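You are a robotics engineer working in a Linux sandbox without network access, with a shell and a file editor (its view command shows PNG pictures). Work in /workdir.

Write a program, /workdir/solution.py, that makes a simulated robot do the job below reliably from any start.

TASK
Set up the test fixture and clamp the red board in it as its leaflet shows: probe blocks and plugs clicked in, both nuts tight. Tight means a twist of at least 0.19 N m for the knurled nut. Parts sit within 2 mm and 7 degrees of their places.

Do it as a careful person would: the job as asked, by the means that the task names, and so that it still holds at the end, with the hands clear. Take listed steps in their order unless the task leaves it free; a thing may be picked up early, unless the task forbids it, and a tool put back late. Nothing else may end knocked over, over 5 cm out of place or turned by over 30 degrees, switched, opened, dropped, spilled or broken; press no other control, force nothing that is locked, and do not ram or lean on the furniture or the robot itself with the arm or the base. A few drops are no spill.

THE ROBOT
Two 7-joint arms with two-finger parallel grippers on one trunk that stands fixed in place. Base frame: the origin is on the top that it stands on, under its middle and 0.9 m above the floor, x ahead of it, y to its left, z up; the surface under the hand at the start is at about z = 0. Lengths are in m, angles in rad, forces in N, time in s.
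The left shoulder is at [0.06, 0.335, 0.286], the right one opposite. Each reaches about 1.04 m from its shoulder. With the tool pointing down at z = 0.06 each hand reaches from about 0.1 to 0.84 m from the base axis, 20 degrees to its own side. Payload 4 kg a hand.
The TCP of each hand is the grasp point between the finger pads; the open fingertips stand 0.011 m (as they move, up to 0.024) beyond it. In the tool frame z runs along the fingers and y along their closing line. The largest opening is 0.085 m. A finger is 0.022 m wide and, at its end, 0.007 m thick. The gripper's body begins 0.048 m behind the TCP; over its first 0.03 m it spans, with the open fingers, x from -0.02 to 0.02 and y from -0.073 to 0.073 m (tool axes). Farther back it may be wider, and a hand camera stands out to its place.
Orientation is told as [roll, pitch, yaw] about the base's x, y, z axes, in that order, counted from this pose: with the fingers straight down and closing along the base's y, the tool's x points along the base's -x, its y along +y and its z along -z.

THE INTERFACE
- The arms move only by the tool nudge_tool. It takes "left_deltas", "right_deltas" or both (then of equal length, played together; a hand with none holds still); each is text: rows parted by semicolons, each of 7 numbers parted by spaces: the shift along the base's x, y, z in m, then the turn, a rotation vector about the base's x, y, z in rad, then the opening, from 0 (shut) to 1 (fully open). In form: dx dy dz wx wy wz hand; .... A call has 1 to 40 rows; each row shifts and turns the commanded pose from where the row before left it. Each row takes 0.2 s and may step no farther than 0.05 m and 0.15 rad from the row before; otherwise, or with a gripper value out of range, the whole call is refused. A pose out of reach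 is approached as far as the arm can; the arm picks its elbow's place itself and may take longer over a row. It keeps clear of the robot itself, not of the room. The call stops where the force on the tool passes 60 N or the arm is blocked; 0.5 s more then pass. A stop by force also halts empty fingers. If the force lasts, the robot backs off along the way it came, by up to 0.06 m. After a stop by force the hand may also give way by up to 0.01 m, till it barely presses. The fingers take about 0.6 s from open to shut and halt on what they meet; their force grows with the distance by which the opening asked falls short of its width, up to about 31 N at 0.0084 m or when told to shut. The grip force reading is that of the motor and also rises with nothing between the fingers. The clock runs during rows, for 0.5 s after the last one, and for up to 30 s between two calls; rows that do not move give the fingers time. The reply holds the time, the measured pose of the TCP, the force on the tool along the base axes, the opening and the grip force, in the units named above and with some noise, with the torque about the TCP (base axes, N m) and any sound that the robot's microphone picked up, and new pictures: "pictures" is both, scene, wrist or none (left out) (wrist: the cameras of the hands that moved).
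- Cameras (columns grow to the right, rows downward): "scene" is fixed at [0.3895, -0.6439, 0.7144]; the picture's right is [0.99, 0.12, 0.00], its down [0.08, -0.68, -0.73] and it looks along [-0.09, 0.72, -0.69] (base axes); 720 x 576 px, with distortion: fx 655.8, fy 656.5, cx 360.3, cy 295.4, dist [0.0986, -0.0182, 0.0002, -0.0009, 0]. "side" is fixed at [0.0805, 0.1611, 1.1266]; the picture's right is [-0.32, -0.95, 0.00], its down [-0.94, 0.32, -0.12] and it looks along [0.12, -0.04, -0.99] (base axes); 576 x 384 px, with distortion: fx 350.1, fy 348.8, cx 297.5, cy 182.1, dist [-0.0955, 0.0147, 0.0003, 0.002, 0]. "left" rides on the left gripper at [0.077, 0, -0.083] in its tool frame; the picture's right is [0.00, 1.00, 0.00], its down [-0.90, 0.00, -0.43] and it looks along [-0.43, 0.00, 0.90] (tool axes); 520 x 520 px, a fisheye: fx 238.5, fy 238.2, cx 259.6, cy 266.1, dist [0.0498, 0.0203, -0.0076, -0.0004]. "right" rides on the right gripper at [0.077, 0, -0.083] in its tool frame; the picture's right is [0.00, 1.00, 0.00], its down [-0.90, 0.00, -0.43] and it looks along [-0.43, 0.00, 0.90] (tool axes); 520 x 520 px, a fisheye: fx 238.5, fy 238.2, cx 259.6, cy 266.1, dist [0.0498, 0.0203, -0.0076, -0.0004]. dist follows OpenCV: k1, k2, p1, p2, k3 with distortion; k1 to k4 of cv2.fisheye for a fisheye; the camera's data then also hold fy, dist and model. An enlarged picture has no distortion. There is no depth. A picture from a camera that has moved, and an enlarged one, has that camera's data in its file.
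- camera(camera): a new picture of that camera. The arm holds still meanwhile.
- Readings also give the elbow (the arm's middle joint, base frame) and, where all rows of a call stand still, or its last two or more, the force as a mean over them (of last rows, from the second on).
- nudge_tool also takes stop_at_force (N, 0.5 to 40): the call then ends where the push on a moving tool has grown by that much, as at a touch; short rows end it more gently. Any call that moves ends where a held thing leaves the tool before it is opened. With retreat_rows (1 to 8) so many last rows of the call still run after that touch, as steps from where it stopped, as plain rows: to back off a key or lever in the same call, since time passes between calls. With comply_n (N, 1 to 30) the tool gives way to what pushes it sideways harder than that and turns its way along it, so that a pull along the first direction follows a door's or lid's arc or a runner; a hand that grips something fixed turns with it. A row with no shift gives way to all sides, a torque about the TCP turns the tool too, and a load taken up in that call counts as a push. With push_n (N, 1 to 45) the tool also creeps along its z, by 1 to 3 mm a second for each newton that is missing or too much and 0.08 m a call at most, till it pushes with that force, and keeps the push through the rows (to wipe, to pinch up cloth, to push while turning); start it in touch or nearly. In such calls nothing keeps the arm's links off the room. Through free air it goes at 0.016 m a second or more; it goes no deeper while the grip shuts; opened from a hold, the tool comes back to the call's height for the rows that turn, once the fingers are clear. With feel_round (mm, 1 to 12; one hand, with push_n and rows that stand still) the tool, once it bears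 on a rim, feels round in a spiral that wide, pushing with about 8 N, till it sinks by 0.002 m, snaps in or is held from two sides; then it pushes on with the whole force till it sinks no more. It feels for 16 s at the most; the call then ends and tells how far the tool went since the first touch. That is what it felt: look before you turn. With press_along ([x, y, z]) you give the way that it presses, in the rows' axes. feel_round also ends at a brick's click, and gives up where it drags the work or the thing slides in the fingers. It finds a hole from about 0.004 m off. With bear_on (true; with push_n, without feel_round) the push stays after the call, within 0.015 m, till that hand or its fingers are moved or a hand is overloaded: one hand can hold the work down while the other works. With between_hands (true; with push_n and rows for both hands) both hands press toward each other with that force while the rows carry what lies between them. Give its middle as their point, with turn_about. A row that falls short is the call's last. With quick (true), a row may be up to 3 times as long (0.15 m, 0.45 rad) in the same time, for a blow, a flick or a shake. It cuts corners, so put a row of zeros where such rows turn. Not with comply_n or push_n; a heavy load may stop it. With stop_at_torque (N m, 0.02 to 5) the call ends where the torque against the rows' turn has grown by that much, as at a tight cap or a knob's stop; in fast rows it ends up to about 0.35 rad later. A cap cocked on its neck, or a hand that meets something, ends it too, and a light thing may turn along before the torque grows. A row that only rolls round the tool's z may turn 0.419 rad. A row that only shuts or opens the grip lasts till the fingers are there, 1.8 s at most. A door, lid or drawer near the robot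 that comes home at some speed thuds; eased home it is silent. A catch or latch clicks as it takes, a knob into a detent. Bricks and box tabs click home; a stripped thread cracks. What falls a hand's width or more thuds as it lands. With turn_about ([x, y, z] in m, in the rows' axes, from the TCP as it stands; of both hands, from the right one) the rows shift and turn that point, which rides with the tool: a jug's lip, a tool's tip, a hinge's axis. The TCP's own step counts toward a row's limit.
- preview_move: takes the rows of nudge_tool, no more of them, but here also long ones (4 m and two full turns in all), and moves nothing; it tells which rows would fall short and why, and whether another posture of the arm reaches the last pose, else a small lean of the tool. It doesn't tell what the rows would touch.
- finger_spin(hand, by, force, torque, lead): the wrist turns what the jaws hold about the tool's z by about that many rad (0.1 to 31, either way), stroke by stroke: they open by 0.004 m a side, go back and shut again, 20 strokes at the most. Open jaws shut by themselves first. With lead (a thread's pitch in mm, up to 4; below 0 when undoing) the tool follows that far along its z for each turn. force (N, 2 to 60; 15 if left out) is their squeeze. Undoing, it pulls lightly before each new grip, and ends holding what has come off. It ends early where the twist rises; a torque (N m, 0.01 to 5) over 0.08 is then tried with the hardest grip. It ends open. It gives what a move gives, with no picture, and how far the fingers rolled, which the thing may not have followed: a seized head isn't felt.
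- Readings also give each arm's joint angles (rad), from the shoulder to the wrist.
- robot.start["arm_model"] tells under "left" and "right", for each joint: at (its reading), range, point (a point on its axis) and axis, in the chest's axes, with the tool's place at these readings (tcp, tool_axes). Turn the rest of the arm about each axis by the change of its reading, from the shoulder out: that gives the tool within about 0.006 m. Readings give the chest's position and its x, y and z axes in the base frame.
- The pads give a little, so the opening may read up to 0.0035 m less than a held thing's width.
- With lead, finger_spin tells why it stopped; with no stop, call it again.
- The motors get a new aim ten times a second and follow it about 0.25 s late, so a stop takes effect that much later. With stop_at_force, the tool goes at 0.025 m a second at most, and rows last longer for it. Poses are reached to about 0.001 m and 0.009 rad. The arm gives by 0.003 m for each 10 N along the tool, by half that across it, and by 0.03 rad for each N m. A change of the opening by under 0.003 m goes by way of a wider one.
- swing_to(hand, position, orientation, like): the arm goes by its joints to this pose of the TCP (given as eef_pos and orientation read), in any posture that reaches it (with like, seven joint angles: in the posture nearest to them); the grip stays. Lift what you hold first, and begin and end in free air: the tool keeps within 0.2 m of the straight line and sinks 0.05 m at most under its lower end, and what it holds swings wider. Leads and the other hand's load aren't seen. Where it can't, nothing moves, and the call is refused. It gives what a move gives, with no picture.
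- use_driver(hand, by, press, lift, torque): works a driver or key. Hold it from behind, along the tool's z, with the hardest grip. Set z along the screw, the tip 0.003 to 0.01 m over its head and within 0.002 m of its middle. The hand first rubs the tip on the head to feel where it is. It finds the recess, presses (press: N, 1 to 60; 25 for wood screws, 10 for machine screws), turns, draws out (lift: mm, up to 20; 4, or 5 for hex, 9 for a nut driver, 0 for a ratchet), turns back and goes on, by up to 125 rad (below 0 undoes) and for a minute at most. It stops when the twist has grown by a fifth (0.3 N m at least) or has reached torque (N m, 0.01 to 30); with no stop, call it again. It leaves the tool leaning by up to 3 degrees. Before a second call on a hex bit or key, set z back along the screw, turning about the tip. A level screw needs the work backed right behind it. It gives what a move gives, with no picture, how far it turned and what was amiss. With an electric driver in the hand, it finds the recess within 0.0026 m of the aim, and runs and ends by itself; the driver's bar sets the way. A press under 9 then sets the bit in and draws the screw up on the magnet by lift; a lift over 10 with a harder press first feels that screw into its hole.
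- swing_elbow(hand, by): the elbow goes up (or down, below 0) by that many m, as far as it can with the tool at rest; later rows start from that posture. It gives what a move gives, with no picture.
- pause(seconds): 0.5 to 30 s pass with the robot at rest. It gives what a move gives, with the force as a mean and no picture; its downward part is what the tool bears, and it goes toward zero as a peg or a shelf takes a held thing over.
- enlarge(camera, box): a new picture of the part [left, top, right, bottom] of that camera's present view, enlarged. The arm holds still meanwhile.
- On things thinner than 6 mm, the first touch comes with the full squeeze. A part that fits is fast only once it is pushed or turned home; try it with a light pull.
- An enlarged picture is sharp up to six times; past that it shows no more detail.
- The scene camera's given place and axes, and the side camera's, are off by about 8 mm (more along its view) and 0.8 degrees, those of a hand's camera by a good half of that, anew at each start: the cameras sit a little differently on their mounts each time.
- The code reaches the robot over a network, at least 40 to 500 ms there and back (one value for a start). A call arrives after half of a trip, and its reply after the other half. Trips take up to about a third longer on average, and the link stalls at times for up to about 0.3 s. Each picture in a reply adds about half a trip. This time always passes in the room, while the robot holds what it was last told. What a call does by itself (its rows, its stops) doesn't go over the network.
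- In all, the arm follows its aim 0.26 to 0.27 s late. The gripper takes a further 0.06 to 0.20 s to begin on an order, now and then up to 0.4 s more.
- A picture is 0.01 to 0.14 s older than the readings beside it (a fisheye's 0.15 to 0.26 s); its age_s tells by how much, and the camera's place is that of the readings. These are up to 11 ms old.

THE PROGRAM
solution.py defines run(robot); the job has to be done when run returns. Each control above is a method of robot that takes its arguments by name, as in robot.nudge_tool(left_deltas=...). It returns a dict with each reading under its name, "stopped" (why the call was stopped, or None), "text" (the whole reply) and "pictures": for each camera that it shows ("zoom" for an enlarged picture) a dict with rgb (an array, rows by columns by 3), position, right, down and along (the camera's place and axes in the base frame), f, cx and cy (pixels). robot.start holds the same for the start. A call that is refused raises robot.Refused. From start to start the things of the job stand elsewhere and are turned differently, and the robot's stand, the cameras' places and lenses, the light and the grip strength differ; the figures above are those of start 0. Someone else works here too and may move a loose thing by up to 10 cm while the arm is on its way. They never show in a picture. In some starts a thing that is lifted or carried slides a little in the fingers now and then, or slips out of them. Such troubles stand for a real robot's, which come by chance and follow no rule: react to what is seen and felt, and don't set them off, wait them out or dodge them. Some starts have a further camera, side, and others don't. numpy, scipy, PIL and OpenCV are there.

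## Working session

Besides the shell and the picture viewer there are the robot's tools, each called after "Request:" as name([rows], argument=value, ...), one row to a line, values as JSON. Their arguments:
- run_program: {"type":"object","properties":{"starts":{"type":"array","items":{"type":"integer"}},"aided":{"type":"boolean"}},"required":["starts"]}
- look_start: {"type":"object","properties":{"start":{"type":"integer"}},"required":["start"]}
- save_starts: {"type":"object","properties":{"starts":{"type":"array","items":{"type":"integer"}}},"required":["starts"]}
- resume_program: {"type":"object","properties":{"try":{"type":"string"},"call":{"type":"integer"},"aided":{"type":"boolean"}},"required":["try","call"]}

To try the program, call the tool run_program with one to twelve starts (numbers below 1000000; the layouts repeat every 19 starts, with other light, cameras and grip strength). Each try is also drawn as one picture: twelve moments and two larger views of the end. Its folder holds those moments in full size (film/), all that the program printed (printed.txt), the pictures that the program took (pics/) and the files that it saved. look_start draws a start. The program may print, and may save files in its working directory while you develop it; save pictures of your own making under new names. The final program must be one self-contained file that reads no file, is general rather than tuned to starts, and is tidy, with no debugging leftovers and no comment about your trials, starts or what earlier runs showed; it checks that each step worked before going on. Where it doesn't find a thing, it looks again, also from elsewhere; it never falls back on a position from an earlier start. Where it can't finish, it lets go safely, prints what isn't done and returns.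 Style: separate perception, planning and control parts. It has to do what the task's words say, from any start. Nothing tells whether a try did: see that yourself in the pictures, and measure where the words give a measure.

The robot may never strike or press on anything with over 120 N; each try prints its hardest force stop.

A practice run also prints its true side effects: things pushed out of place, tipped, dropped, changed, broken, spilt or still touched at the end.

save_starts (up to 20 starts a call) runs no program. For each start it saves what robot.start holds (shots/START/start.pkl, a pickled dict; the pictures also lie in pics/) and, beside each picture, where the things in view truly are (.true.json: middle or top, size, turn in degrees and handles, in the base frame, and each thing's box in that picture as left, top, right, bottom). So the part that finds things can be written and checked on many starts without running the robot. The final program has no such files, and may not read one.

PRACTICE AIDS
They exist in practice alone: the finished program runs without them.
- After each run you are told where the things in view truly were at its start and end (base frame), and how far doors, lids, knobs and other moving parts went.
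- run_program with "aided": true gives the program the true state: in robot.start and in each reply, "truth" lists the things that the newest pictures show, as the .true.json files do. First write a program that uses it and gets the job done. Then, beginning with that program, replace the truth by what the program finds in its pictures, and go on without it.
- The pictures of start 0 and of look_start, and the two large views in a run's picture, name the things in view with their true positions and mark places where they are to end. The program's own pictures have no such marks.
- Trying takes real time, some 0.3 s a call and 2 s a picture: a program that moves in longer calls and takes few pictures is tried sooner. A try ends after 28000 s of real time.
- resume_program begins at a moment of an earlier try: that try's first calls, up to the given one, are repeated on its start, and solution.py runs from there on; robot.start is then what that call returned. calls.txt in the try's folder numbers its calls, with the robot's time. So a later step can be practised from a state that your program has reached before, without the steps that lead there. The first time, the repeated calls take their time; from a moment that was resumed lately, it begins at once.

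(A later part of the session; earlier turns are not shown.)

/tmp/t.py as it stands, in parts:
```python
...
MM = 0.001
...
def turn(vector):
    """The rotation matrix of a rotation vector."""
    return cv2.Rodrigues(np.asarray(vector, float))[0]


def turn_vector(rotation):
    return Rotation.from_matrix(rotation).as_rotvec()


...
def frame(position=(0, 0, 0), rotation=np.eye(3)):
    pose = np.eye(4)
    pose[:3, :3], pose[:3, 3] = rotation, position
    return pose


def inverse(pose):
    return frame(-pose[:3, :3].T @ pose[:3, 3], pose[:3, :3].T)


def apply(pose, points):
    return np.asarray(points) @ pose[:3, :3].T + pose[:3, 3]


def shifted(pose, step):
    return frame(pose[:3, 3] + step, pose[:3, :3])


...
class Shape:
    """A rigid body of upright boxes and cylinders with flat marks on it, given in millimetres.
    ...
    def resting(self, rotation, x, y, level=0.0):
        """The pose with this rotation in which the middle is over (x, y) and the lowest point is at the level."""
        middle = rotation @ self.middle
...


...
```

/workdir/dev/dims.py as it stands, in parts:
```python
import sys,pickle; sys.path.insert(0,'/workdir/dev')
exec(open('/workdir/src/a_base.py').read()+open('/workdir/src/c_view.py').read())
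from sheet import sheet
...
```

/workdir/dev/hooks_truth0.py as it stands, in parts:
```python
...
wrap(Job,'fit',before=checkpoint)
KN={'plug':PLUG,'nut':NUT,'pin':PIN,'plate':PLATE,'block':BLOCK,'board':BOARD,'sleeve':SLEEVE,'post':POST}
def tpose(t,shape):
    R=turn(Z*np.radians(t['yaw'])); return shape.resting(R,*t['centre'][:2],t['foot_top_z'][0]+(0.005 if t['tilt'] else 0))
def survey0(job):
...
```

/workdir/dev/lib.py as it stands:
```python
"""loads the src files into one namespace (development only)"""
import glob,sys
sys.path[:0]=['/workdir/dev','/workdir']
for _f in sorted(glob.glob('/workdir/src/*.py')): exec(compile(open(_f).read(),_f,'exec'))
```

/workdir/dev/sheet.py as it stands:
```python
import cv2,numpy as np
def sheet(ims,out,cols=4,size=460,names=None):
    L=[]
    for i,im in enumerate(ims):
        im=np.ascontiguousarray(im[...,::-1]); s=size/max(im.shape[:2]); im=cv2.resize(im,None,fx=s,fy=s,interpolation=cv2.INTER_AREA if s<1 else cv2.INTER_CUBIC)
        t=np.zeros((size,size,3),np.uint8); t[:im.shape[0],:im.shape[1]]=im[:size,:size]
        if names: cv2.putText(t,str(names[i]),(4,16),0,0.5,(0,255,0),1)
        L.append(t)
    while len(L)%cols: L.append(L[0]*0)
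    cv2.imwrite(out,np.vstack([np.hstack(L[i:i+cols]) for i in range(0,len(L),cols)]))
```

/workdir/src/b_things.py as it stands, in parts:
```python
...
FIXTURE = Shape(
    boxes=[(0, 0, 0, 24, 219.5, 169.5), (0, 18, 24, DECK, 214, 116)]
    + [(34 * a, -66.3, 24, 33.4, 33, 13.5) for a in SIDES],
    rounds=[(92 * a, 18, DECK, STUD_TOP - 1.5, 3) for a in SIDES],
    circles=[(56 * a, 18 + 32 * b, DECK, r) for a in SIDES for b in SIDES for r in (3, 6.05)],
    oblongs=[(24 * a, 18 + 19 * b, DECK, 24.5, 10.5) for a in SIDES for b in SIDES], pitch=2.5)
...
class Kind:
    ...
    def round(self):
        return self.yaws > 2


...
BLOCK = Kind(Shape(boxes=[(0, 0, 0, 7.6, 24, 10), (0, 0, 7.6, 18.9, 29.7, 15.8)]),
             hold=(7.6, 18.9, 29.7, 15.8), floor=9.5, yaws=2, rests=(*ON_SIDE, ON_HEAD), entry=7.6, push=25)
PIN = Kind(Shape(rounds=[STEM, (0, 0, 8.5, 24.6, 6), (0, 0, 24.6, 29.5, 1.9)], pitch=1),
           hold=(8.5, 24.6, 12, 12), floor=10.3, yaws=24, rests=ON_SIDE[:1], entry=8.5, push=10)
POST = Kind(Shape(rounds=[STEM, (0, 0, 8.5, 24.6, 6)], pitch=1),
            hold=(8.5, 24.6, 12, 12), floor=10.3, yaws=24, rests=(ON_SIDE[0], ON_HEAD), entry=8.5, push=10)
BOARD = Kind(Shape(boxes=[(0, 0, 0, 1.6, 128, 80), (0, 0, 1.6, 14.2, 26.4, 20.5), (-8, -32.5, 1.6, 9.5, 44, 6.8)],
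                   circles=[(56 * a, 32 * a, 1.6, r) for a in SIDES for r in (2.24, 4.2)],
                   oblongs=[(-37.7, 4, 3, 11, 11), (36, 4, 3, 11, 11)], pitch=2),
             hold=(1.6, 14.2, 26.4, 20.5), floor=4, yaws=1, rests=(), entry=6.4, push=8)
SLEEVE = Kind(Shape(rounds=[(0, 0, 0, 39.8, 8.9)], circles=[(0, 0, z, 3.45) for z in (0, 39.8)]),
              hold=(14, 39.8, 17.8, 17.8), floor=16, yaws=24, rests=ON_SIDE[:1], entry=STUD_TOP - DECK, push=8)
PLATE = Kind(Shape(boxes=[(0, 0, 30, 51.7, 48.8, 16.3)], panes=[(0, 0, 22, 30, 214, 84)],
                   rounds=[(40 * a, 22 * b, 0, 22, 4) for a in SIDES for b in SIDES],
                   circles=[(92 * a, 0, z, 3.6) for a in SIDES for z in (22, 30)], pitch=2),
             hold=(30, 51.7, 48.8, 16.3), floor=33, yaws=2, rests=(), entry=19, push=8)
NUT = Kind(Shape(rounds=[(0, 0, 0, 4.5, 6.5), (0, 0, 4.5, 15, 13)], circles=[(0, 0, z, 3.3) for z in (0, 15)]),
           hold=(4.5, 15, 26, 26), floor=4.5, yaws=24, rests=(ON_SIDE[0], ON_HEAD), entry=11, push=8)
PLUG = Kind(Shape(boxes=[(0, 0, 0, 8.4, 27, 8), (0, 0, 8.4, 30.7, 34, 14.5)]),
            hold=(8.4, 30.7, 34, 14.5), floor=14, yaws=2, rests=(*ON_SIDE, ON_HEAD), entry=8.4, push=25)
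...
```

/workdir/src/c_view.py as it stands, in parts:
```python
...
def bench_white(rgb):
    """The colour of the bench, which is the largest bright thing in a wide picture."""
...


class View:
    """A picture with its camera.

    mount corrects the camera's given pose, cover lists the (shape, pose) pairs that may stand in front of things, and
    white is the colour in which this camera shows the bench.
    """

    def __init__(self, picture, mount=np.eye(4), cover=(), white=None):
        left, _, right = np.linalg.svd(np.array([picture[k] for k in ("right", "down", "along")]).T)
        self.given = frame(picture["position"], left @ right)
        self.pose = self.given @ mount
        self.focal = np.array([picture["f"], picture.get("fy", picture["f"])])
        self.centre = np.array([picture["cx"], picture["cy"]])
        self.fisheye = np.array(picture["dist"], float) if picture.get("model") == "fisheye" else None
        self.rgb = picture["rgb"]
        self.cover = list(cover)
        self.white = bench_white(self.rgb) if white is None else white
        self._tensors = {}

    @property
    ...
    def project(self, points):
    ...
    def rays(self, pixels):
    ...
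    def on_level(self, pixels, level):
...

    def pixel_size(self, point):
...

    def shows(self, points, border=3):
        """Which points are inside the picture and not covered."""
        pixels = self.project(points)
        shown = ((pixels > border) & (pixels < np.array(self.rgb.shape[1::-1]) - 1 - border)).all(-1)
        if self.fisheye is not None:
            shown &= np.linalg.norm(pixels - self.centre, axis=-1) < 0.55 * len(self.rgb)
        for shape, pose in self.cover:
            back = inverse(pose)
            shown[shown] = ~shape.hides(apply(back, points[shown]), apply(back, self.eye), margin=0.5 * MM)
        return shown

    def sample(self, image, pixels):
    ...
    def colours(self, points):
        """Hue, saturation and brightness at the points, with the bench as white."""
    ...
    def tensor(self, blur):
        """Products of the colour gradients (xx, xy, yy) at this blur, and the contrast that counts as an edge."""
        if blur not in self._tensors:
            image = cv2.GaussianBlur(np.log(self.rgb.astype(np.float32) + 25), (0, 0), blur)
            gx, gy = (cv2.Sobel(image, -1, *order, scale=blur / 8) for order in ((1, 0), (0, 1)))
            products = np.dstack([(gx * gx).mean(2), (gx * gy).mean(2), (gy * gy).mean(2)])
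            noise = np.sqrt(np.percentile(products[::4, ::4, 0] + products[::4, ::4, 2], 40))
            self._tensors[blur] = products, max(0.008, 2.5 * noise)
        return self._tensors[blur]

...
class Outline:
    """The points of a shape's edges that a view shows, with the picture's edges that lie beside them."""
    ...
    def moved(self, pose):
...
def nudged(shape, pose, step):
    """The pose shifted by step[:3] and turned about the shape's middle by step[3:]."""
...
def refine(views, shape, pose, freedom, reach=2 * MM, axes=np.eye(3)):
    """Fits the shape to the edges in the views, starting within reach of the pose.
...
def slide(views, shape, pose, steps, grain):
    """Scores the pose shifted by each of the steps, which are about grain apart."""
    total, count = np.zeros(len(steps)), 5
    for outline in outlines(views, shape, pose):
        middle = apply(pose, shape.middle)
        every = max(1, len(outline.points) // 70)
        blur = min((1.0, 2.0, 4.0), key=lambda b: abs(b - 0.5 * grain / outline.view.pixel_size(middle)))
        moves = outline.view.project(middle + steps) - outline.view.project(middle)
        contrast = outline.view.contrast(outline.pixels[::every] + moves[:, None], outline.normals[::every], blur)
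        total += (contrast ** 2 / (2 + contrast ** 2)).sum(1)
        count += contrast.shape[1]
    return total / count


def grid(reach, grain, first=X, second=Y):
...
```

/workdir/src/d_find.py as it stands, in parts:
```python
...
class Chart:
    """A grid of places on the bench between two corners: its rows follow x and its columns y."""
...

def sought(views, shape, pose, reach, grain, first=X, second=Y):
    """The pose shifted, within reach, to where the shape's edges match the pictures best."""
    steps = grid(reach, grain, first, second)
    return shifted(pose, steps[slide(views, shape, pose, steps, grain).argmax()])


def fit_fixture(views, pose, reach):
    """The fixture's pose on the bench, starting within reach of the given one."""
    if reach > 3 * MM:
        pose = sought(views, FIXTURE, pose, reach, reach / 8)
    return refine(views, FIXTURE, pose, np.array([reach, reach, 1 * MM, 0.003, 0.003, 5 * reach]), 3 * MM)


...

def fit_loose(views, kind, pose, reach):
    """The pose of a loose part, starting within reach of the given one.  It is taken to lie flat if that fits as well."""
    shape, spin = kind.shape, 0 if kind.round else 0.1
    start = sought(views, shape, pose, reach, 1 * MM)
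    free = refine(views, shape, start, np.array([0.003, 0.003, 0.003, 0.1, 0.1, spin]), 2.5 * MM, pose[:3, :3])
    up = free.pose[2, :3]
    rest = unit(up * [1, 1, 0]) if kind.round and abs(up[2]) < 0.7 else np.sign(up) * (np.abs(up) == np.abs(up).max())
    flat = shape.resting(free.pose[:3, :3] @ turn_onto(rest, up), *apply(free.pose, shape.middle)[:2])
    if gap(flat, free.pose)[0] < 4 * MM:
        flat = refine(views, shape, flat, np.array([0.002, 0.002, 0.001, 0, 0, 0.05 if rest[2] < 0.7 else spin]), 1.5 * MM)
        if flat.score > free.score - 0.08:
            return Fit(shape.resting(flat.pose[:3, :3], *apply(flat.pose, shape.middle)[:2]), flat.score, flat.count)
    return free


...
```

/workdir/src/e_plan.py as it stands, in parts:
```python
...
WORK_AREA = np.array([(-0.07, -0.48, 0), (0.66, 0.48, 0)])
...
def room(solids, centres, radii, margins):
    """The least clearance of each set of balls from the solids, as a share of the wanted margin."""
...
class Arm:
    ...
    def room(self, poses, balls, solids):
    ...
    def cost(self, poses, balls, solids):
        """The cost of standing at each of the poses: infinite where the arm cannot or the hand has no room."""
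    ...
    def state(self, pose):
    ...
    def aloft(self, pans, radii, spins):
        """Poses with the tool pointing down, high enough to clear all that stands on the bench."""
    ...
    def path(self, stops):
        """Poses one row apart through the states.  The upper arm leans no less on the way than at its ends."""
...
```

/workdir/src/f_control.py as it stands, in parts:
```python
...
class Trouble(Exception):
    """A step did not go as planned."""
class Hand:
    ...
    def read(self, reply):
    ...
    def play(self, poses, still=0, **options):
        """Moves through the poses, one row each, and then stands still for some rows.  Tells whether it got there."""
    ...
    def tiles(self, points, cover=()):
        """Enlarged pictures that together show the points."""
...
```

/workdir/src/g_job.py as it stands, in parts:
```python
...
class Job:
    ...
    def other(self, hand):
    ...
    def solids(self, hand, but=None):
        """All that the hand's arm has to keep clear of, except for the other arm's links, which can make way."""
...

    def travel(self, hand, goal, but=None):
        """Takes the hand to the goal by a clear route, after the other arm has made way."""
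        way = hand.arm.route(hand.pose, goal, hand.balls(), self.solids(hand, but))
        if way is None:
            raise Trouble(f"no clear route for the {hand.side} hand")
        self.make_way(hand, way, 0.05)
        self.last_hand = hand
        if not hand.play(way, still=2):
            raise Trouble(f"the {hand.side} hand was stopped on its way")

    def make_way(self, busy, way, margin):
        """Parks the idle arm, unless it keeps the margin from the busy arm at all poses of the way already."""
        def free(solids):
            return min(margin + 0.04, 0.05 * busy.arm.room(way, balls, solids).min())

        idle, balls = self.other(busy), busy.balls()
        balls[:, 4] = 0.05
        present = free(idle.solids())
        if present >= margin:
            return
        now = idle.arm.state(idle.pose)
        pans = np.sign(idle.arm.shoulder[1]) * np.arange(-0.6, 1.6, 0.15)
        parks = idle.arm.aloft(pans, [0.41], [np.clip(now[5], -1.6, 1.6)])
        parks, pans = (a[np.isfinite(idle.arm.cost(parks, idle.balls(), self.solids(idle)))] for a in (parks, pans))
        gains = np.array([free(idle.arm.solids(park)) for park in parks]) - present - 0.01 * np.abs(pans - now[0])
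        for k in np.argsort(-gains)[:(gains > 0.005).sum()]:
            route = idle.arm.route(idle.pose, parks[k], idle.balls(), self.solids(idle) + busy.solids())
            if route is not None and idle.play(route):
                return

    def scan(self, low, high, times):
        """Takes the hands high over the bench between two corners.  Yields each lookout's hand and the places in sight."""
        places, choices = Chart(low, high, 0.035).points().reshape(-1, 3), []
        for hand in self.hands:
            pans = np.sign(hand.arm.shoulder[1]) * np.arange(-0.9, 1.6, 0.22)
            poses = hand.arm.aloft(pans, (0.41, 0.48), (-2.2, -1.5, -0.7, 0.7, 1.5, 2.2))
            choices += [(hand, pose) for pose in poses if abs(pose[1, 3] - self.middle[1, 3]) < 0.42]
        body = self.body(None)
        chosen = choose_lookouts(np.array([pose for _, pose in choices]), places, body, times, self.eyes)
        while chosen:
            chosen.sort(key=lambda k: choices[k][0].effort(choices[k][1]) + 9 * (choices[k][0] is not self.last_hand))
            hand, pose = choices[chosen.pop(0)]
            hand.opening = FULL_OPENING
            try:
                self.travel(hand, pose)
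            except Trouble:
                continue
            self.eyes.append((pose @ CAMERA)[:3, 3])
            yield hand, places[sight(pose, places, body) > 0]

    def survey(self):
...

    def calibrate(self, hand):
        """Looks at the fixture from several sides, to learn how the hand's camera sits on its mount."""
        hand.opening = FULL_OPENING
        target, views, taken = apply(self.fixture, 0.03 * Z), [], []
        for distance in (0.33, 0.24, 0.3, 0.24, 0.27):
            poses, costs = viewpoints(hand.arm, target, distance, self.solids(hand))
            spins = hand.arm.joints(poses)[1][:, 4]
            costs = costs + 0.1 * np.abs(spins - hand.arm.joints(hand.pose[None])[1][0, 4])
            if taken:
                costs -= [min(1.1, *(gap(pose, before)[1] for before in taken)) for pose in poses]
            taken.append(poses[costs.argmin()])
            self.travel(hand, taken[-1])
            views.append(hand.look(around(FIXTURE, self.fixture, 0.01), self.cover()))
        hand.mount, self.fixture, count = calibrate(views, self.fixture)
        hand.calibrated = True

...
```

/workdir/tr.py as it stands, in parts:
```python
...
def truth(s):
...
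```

View /workdir/runs/013_start10/film.png

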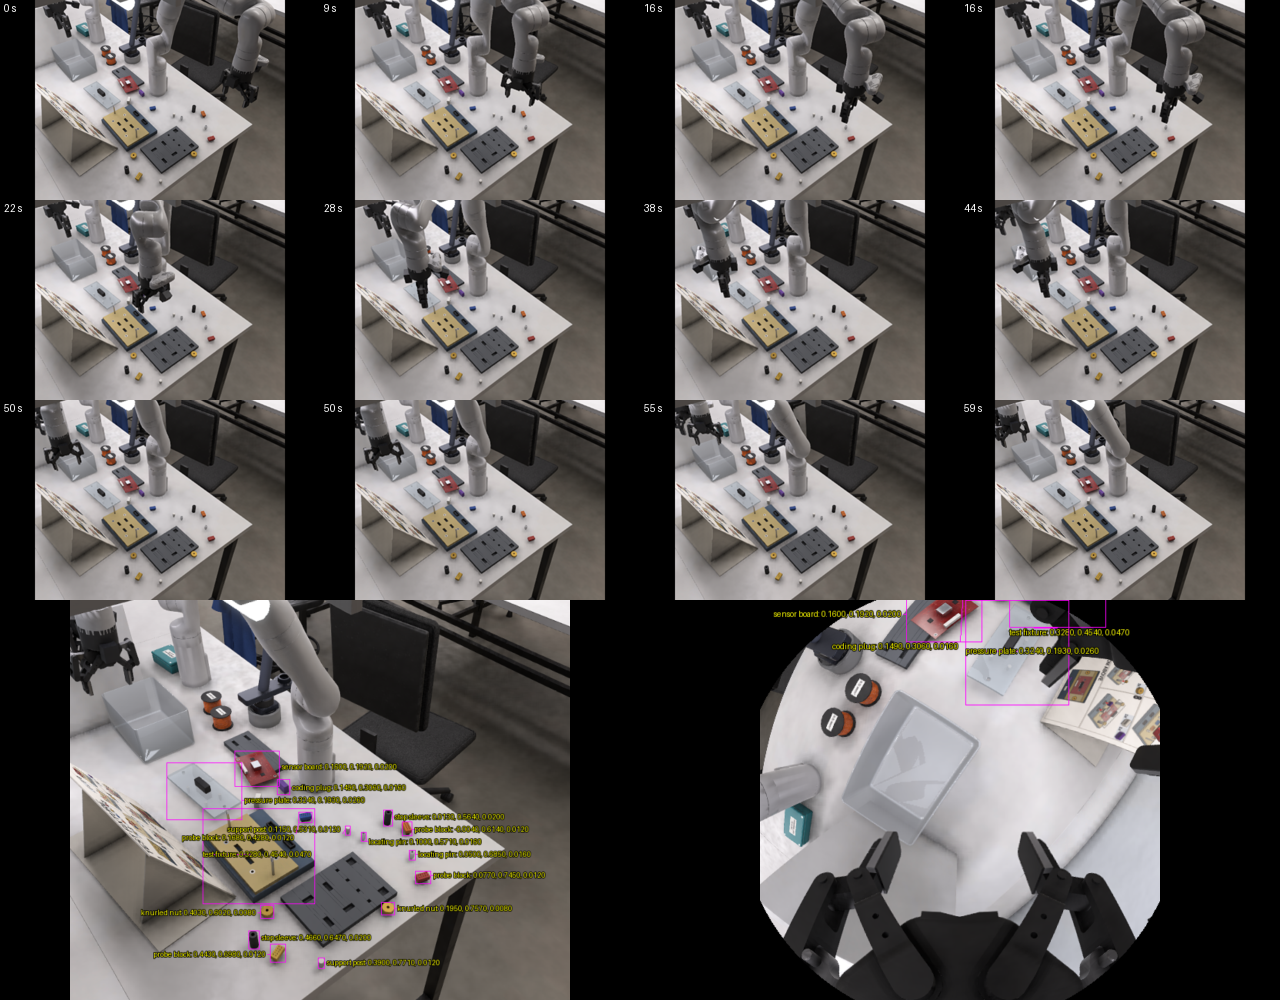

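```bash
cd /workdir
python3 - <<'E'
p='src/g_job.py'; s=open(p).read()
a=s.index('    def travel('); b=s.index('    def scan(')
s=s[:a]+'''    def travel(self, hand, goal, but=None):
        """Takes the hand to the goal by a clear route, after the other arm has made way."""
        way = hand.arm.route(hand.pose, goal, hand.balls(), self.solids(hand, but))
        if way is None or self.make_way(hand, way, 0.04) < 0.005:
            raise Trouble(f"no clear route for the {hand.side} hand")
        self.last_hand = hand
        if not hand.play(way, still=2):
            raise Trouble(f"the {hand.side} hand was stopped on its way")

    def make_way(self, busy, way, margin):
        """Parks the idle arm, unless it keeps the margin from the busy arm's way already.  Returns the clearance."""
        def clearance(solids):
            return min(margin + 0.04, 0.05 * busy.arm.room(way, balls, solids).min())

        idle, balls = self.other(busy), busy.balls()
        balls[:, 4] = 0.05
        present = clearance(idle.solids())
        if present < margin:
            now = idle.arm.state(idle.pose)
            pans = np.sign(idle.arm.shoulder[1]) * np.arange(-0.8, 1.6, 0.1)
            parks = idle.arm.aloft(pans, [0.41], [np.clip(now[5], -1.6, 1.6)])
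            gains = np.array([clearance(idle.arm.solids(park)) for park in parks]) - present - 0.01 * np.abs(pans - now[0])
            gains -= idle.arm.cost(parks, idle.balls(), self.solids(idle)) / 50
            for k in np.argsort(-gains)[:(gains > 0.005).sum()]:
                route = idle.arm.route(idle.pose, parks[k], idle.balls(), self.solids(idle) + busy.solids())
                if route is not None and idle.play(route):
                    break
        return clearance(idle.solids())

'''+s[b:]
open(p,'w').write(s)

p='src/d_find.py'; s=open(p).read()
a=s.index('def calibrate('); b=s.index('def fit_loose(')
s=s[:a]+'''def calibrate(groups, fixture):
    """From one group of views of the fixture for each camera: how the cameras sit on their mounts, the fixture's pose,
    and how many of the views showed it."""
    def unpack(values):
        mounts = [frame(v[:3] * 4 * MM, turn(v[3:] * 0.007)) for v in values[3:].reshape(-1, 6)]
        return mounts, frame(fixture[:3, 3] * [1, 1, 0] + [*values[:2] * 0.02, 0], turn(Z * values[2] * 0.1) @ fixture[:3, :3])

    def misses(values):
        mounts, pose = unpack(values)
        return np.concatenate([values] + [o.moved(o.view.pose @ inverse(o.view.given @ mounts[k]) @ pose) * weight
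                                          for k, o, weight in seen])

    values = np.zeros(3 + 6 * len(groups))
    for reach in (20 * MM, 6 * MM):
        (mounts, pose), seen = unpack(values), []
        for k, view in [(k, view) for k, group in enumerate(groups) for view in group]:
            view.pose = view.given @ mounts[k]
            start = sought([view], FIXTURE, pose, reach, reach / 8, np.arange(-2, 3) * reach)
            fit = refine([view], FIXTURE, start, np.array([0.005, 0.005, 0.005, 0.01, 0.01, 0.03]), 4 * MM)
            if fit.score > 0.5 and fit.count > 0.4 * len(FIXTURE.points):
                outline = Outline(view, FIXTURE, fit.pose)
                seen.append((k, outline, view.pixel_size(pose[:3, 3]) / (0.3 * MM) * np.sqrt(6 / len(outline.points))))
        values = least_squares(misses, values, loss="soft_l1", f_scale=2).x
    return (*unpack(values), len(seen))


'''+s[b:]
a=s.index('def sought('); b=s.index('def fit_fixture(')
s=s[:a]+'''def sought(views, shape, pose, reach, grain, yaws=(0,)):
    """The pose, turned by one of the yaws and shifted within reach, in which the shape's edges match the views best."""
    steps = grid(reach, grain)
    poses = [nudged(shape, pose, np.r_[0, 0, 0, 0, 0, yaw]) for yaw in yaws]
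    scores = np.array([slide(views, shape, turned, steps, grain) for turned in poses])
    best, step = np.unravel_index(scores.argmax(), scores.shape)
    return shifted(poses[best], steps[step])


def overhead(tiles, chart):
    """One view, as of a camera that looks straight down on the chart, from pictures taken at one place."""
    eye, points = tiles[0].eye, chart.points()
    rgb, depth = np.zeros((*chart.shape, 3), np.uint8), np.zeros(chart.shape)
    for tile in tiles:
        pixels = tile.project(points)
        inside = np.minimum(pixels, len(tile.rgb) - 1 - pixels).min(-1)
        rgb[inside > depth] = tile.sample(tile.rgb, pixels)[inside > depth]
        depth = np.maximum(depth, inside)
    cy, cx = (eye[:2] - chart.low) / chart.pitch
    picture = {"position": eye, "right": Y, "down": X, "along": -Z, "f": eye[2] / chart.pitch, "cx": cx, "cy": cy, "rgb": rgb}
    return View(picture, cover=tiles[0].cover, white=tiles[0].white, filled=depth > 4)


'''+s[b:]
open(p,'w').write(s)

p='src/c_view.py'; s=open(p).read()
s=s.replace("cover=(), white=None):","cover=(), white=None, filled=None):")
s=s.replace('''    mount corrects the camera's given pose, cover lists the (shape, pose) pairs that may stand in front of things, and
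    white is the colour in which this camera shows the bench.''','''    mount corrects the camera's given pose, cover lists the (shape, pose) pairs that may stand in front of things,
    white is the colour in which this camera shows the bench, and filled marks the pixels that hold something.''')
s=s.replace('''        self._tensors = {}
''','''        self.filled = np.ones(self.rgb.shape[:2], np.uint8) if filled is None else filled.astype(np.uint8)
        if self.fisheye is not None:
            self.filled = cv2.circle(0 * self.filled, self.centre.astype(int), int(0.55 * len(self.rgb)), 1, -1)
        self._tensors = {}
''')
s=s.replace('''        if self.fisheye is not None:
            shown &= np.linalg.norm(pixels - self.centre, axis=-1) < 0.55 * len(self.rgb)
''','''        shown[shown] = self.filled[tuple(pixels[shown].astype(int).T[::-1])] > 0
''')
s=s.replace("noise = np.sqrt(np.percentile(products[::4, ::4, 0] + products[::4, ::4, 2], 40))","noise = np.sqrt(np.percentile((products[::4, ::4, 0] + products[::4, ::4, 2])[self.filled[::4, ::4] > 0], 40))")
s=s.replace('''        moves = outline.view.project(middle + steps) - outline.view.project(middle)
        contrast = outline.view.contrast(outline.pixels[::every] + moves[:, None], outline.normals[::every], blur)
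''','''        pixels = outline.view.project(apply(pose, outline.points[::every]) + steps[:, None])
        contrast = outline.view.contrast(pixels, outline.normals[::every], blur)
''')
open(p,'w').write(s)
E
cat > dev/svy.py <<'E'
"""loads collected survey pictures (development only)"""
from lib import *
import pickle,glob,time
from tr import truth
np.set_printoptions(precision=2,suppress=True,linewidth=200)
def mm(v): return np.round(np.asarray(v)*1000,1)
def dpose(a,b): return f"{mm(a[:3,3]-b[:3,3])} {np.round(np.degrees(turn_vector(a[:3,:3]@b[:3,:3].T)),1)}"
def unpack(d):
    g=d['given']; pic=dict(position=g[:3,3],right=g[:3,0],down=g[:3,1],along=g[:3,2],f=d['focal'][0],fy=d['focal'][1],cx=d['centre'][0],cy=d['centre'][1],rgb=cv2.imdecode(d['png'],1))
    if d['fisheye'] is not None: pic.update(model='fisheye',dist=d['fisheye'])
    return View(pic,cover=[(Shape(boxes=b/MM,rounds=r/MM,pitch=50),p) for b,r,p in d['cover']],white=d['white'])
def load(s):
    d=pickle.load(open(sorted(glob.glob(f'/workdir/runs/*_start{s}/survey.pkl'))[-1],'rb'))
    d['shots']=[(side,unpack(w),[unpack(t) for t in ts],unpack(f)) for side,w,ts,f in d['shots']]
    return d
def true_fixture(s):
    F=[t for t in truth(s%19) if 'fixture' in t['name']][0]; return frame([*F['centre'][:2],0],turn(Z*np.radians(F['yaw'])))
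def prepared(s):
    import os
    f=f'/workdir/dev/prep/{s}.pkl'; d=load(s)
    if not os.path.exists(f):
        os.makedirs('/workdir/dev/prep',exist_ok=True)
        pickle.dump(calibrate([[x[3] for x in d['shots'] if x[0]==side] for side in('left','right')],d['fixture']),open(f,'wb'))
    mounts,d['fixture'],d['n']=pickle.load(open(f,'rb')); d['mounts']=mounts
    for side,w,ts,f in d['shots']:
        for v in (w,*ts,f): v.pose=v.given@mounts[side=='right']
    d['area']=WORK_AREA+d['fixture'][1,3]*Y
    return d
E
cat > dev/t3.py <<'E'
from svy import *
from sheet import sheet
for s in (0,6,8,10):
    t=time.time(); d=prepared(s); print(s,d['n'],dpose(d['fixture'],true_fixture(s)),[(mm(m[:3,3]),mm(turn_vector(m[:3,:3]))) for m in d['mounts']],time.time()-t)
    print([ (x[0][0],round((q:=refine([x[3]],FIXTURE,d['fixture'],np.array([.002,.002,.002,.005,.005,.01]))).score,2),q.count,mm(q.pose[:3,3]-d['fixture'][:3,3]).tolist()) for x in d['shots']])
    if s==8:
        t=time.time(); ch=Chart(*d['area'],0.7*MM); ov=[overhead(x[2],ch) for x in d['shots']]; print(time.time()-t)
        sheet([o.rgb for o in ov],'pics/a.jpg',4,480); cv2.imwrite('pics/b.jpg',ov[6].rgb[...,::-1])
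E
python3 dev/t3.py
```

```text
0 7 [1.  0.2 0. ] [ 0.   0.  -0.1] [(array([ 5.2,  0.4, -1.9]), array([-2.1,  1.5,  7.6])), (array([ 1.9, -0. ,  6.6]), array([-3.4,  1.6,  0.5]))] 3.3600821495056152
[('l', np.float64(0.77), 426, [-0.0, -0.6, -0.5]), ('l', np.float64(0.66), 761, [-1.3, -0.8, -1.4]), ('l', np.float64(0.8), 600, [0.3, -0.2, -0.2]), ('l', np.float64(0.72), 769, [0.0, -0.1, 0.1]), ('l', np.float64(0.72), 585, [-0.2, -0.7, -1.0]), ('r', np.float64(0.86), 608, [0.0, 0.5, -0.8]), ('r', np.float64(0.72), 733, [-0.3, 1.8, -2.0]), ('r', np.float64(0.71), 223, [0.3, 2.6, -2.5])]
6 7 [ 0.5 -0.   0. ] [0. 0. 0.] [(array([-0.3, -1. ,  7.7]), array([-2.2, -8.4,  2.7])), (array([ 1.6, -2. ,  4.4]), array([11.3, -1.1, -1.8]))] 3.7312850952148438
[('l', np.float64(0.85), 412, [0.1, -1.1, -0.9]), ('l', np.float64(0.74), 781, [-1.3, -0.5, -1.6]), ('l', np.float64(0.88), 599, [0.2, -0.4, -0.5]), ('l', np.float64(0.81), 767, [-0.1, 0.1, 0.3]), ('l', np.float64(0.77), 564, [-0.3, -0.7, -1.1]), ('r', np.float64(0.84), 608, [0.1, 0.3, -0.7]), ('r', np.float64(0.72), 733, [-0.2, 1.7, -1.7]), ('r', np.float64(0.65), 230, [-0.3, 2.2, -2.2])]
8 5 [-0.7 -0.3  0. ] [ 0.   0.  -0.1] [(array([-2.9,  2.4, -2.5]), array([-5.1,  3.2,  2.9])), (array([-5.6, -0.9, -2.9]), array([-2.9, -6.4, -2.3]))] 2.6084680557250977
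[('r', np.float64(0.8), 622, [-0.1, -0.2, 0.4]), ('r', np.float64(0.72), 733, [-0.1, 0.6, -0.7]), ('r', np.float64(0.75), 262, [0.2, 1.2, -1.1]), ('l', np.float64(0.83), 268, [-0.2, -1.4, -1.5]), ('l', np.float64(0.64), 325, [-0.4, -1.3, -0.9]), ('l', np.float64(0.84), 673, [-0.0, 0.1, -0.6]), ('l', np.float64(0.75), 766, [0.3, 0.4, -0.6]), ('l', np.float64(0.76), 601, [-0.2, -0.5, -0.6])]
11.263309478759766
10 6 [0.8 0.  0. ] [ 0.   0.  -0.1] [(array([ 0.4,  0.4, -1.6]), array([ 8.1, 11.4,  0.7])), (array([0., 0., 0.]), array([0., 0., 0.]))] 2.4474949836730957
[('l', np.float64(0.73), 774, [0.6, -0.7, -0.9]), ('l', np.float64(0.68), 696, [-0.1, -0.1, 0.1]), ('l', np.float64(0.72), 734, [0.1, -0.9, -1.1]), ('l', np.float64(0.82), 597, [-0.2, 0.2, -0.6]), ('l', np.float64(0.78), 720, [-0.2, -0.0, -0.9]), ('l', np.float64(0.72), 616, [-0.6, 1.1, -1.4]), ('l', np.float64(0.63), 204, [0.1, 2.0, -0.1])]
```

View /workdir/pics/a.jpg

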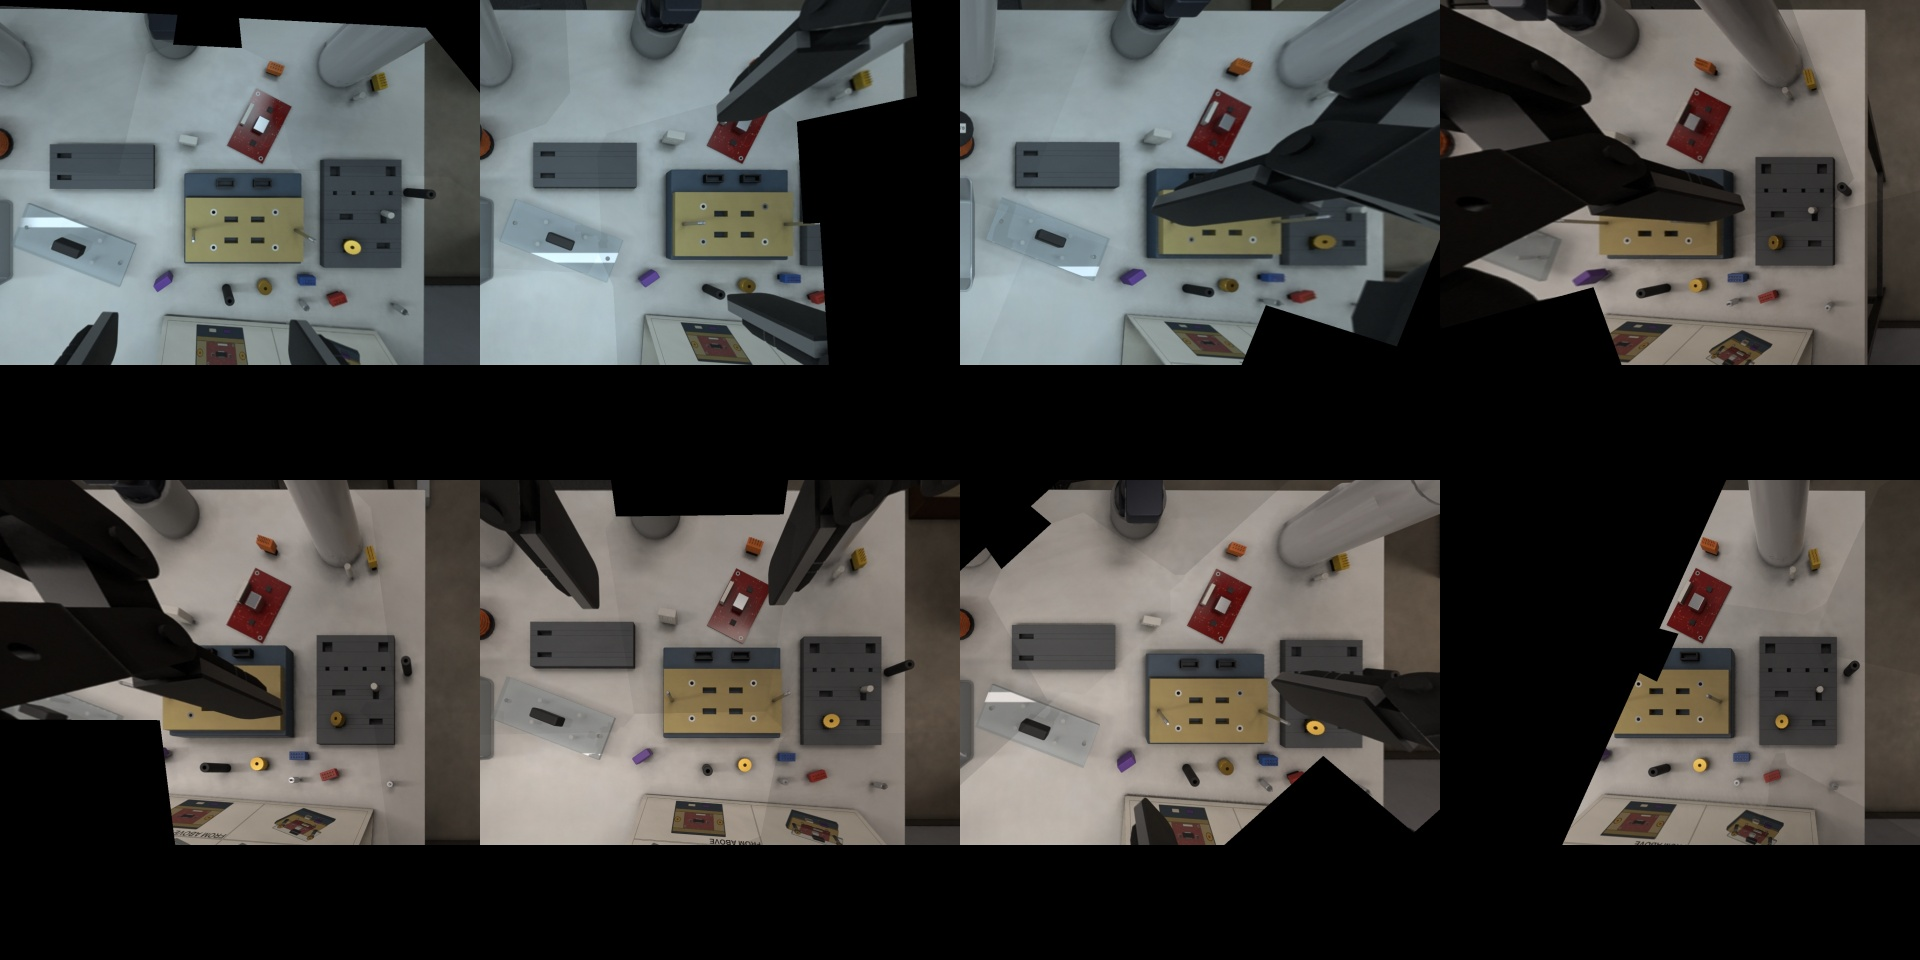

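View /workdir/pics/b.jpg

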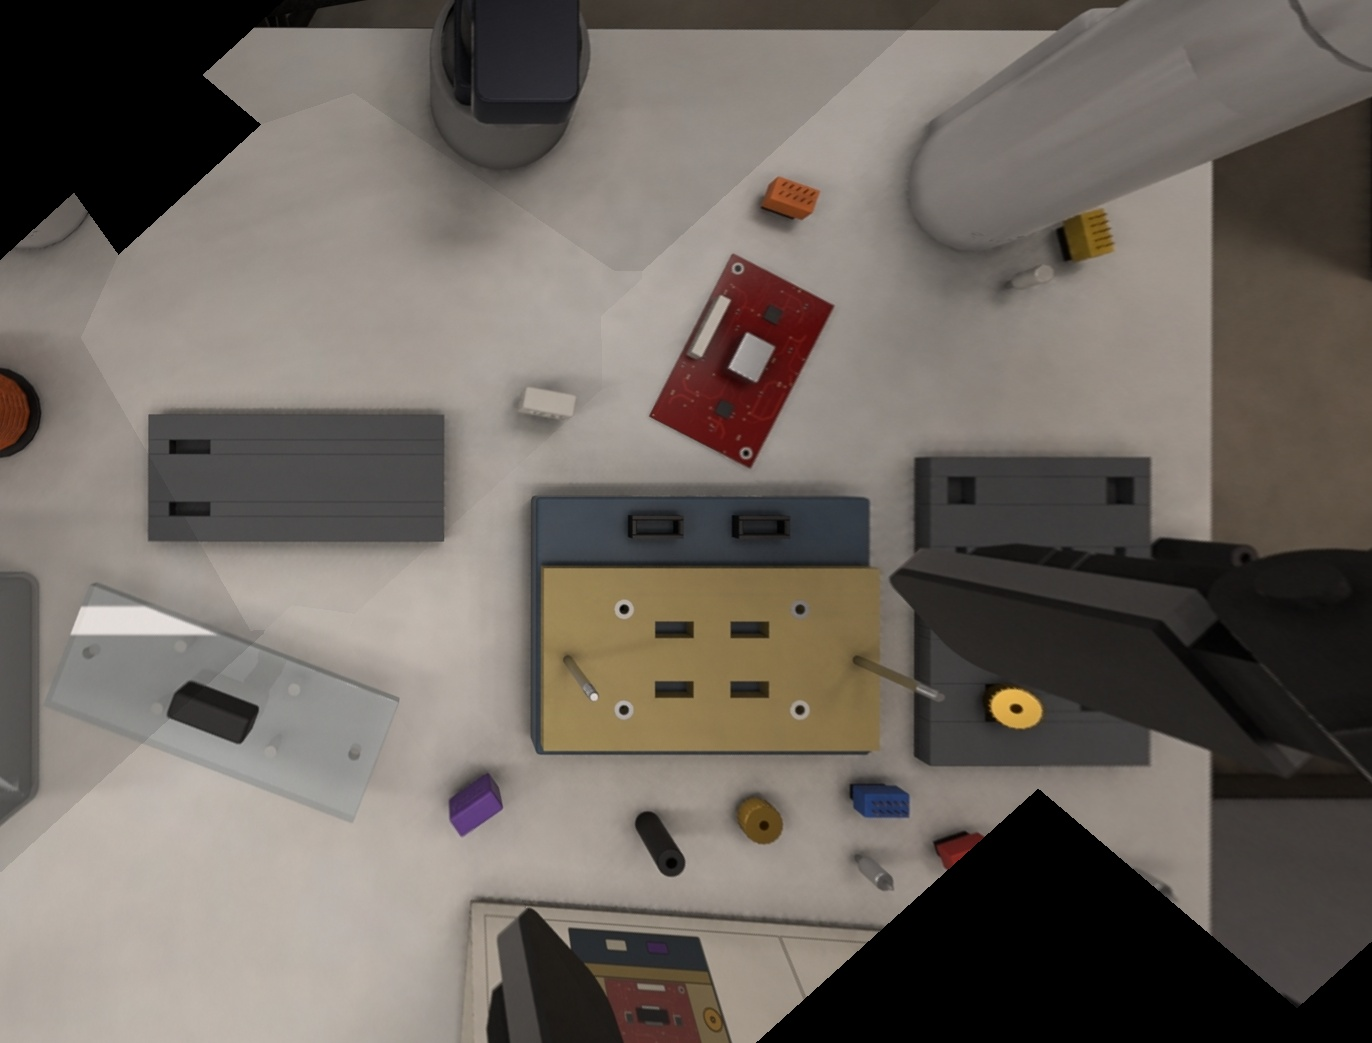

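```bash
cd /workdir; python3 - <<'E'
p='src/d_find.py'; s=open(p).read()
a=s.index('def overhead('); b=s.index('def fit_fixture(')
s=s[:a]+'''def overhead(wide, tiles, chart):
    """One view, as of a camera that looks straight down on the chart, from the enlarged tiles of a wide picture.

    Each tile has its own exposure, which is matched to that of the wide picture.
    """
    eye, size = wide.eye, chart.shape[::-1]
    total, weights = np.zeros((*chart.shape, 3), np.float32), np.zeros(chart.shape, np.float32)
    corners = np.array([(0.2, 0.2), (0.2, 0.8), (0.8, 0.8), (0.8, 0.2)], np.float32) * len(wide.rgb)
    spots = np.moveaxis(np.mgrid[10:len(wide.rgb):8, 10:len(wide.rgb):8], 0, -1).astype(float)
    ramp = np.minimum(np.arange(len(wide.rgb)), np.arange(len(wide.rgb))[::-1]).clip(0, 25).astype(np.float32)
    for tile in tiles:
        own, seen = tile.sample(tile.rgb, spots) + 1.0, wide.sample(wide.rgb, wide.project(eye + tile.rays(spots))) + 1.0
        bright = (seen.min(-1) >= np.percentile(seen.min(-1), 60)) & (seen.max(-1) > 0.4 * wide.white.max())
        gain = np.median((seen / own)[bright], axis=0) if bright.any() else np.ones(3)
        cells = (tile.on_level(corners, 0)[:, :2] - chart.low) / chart.pitch
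        warp = cv2.getPerspectiveTransform(corners, cells[:, ::-1].astype(np.float32))
        weight = cv2.warpPerspective(np.minimum.outer(ramp, ramp), warp, size)
        total += cv2.warpPerspective(tile.rgb * gain.astype(np.float32), warp, size) * weight[..., None]
        weights += weight
    cy, cx = (eye[:2] - chart.low) / chart.pitch
    picture = {"position": eye, "right": Y, "down": X, "along": -Z, "f": eye[2] / chart.pitch, "cx": cx, "cy": cy,
               "rgb": (total / (weights[..., None] + 1e-6)).clip(0, 255).astype(np.uint8)}
    return View(picture, cover=wide.cover, white=wide.white, filled=weights > 4)


'''+s[b:]
open(p,'w').write(s)
p='dev/svy.py'; s=open(p).read()
s=s.replace("    d['area']=","    for x in d['shots']: x[1].white=bench_white(x[1].rgb)\n    d['area']=")
s+='''KN={'plug':PLUG,'nut':NUT,'pin':PIN,'plate':PLATE,'block':BLOCK,'board':BOARD,'sleeve':SLEEVE,'post':POST}
def overheads(d): d['chart']=Chart(*d['area'],0.7*MM); return [overhead(x[1],x[2],d['chart']) for x in d['shots']]
'''
open(p,'w').write(s)
E
cat > dev/t3.py <<'E'
from svy import *
from sheet import sheet
rows={}
for s in (0,6,8,10):
    d=prepared(s); t=time.time(); ov=overheads(d); print(time.time()-t,[x[1].white.astype(int).tolist() for x in d['shots']])
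    for th in truth(s):
        k=th['name'].split()[-1]
        if k not in KN or th['tilt']: continue
        kind=KN[k]; pose=kind.shape.resting(turn(Z*np.radians(th['yaw'])),*th['centre'][:2],th['foot_top_z'][0])
        f,tp,l,w=np.array(kind.hold)*MM
        pts=np.array([(a*l*.25,b*w*.25,z) for a in(-1,0,1) for b in(-1,0,1) for z in np.linspace(f+(tp-f)*.25,tp-(tp-f)*.25,3)])
        if kind is BOARD: pts=grid(.035,.005)*[1.5,1,0]
        P=apply(pose,pts)
        for v in ov:
            if v.shows(P).all() and np.linalg.norm(P[0]-v.eye)<0.6:
                h=np.median(v.colours(P),0); ring=np.median(v.colours(pose[:3,3]*[1,1,0]+0.03*np.array([turn(Z*a)@X for a in np.arange(0,6.28,.3)]))[:,2])
                key=k if k!='block' else k+str(int(np.digitize((h[0]+20)%360,[32,55,100])))
                rows.setdefault(key,[]).append([*h,h[2]/ring])
    if s==8: cv2.imwrite('pics/b.jpg',cv2.resize(ov[6].rgb[...,::-1],None,fx=.6,fy=.6,interpolation=cv2.INTER_AREA))
for k,r in sorted(rows.items()):
    r=np.array(r); r[:,0]=(r[:,0]+20)%360-20; print(k,len(r),*[np.percentile(r[:,i],[3,50,97]) for i in range(4)])
E
python3 dev/t3.py
```

```text
3.710883378982544 [[170, 162, 154], [221, 210, 201], [224, 214, 207], [242, 233, 227], [206, 195, 189], [169, 161, 155], [178, 170, 162], [164, 158, 152]]
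3.553940773010254 [[119, 113, 105], [136, 129, 122], [148, 140, 134], [166, 159, 152], [142, 134, 127], [154, 154, 152], [175, 175, 173], [172, 174, 174]]
3.0860342979431152 [[156, 172, 177], [178, 196, 201], [188, 207, 213], [143, 134, 126], [167, 156, 145], [190, 180, 172], [195, 187, 179], [173, 161, 150]]
2.5112640857696533 [[201, 205, 205], [175, 175, 171], [194, 196, 196], [207, 211, 211], [205, 208, 206], [217, 222, 224], [207, 212, 214]]
block0 21 [-2.52  2.86  8.38] [0.49 0.56 0.71] [0.69 0.86 1.01] [0.78 0.83 0.91]
block1 18 [19.94 21.96 23.49] [0.62 0.71 0.78] [0.83 0.93 1.08] [0.84 0.91 0.99]
block2 20 [42.21 43.64 44.79] [0.55 0.71 0.78] [0.71 0.88 1.04] [0.88 0.96 1.03]
block3 22 [222.43 223.49 224.88] [0.47 0.57 0.63] [0.6  0.74 0.91] [0.67 0.73 0.78]
board 8 [ -2.9    1.65 216.2 ] [0.32 0.54 0.71] [0.54 0.62 0.68] [0.97 1.02 1.12]
nut 39 [37.27 41.75 73.91] [0.22 0.64 0.71] [0.43 0.99 1.52] [0.58 1.21 2.46]
pin 35 [126.1  218.02 228.22] [0.01 0.04 0.08] [0.6  0.76 1.19] [0.65 0.72 1.09]
plate 19 [208.92 225.5  249.51] [0.03 0.05 0.09] [0.29 0.32 0.4 ] [0.31 0.36 0.41]
plug 18 [262.58 264.9  266.41] [0.47 0.52 0.57] [0.52 0.73 0.89] [0.6  0.85 0.93]
post 36 [ 34.03  52.39 114.35] [0.01 0.03 0.08] [0.57 0.78 1.11] [0.66 0.84 1.2 ]
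sleeve 40 [ 52.65 223.67 283.11] [0.03 0.05 0.08] [0.13 0.17 0.28] [0.14 0.19 0.29]
```

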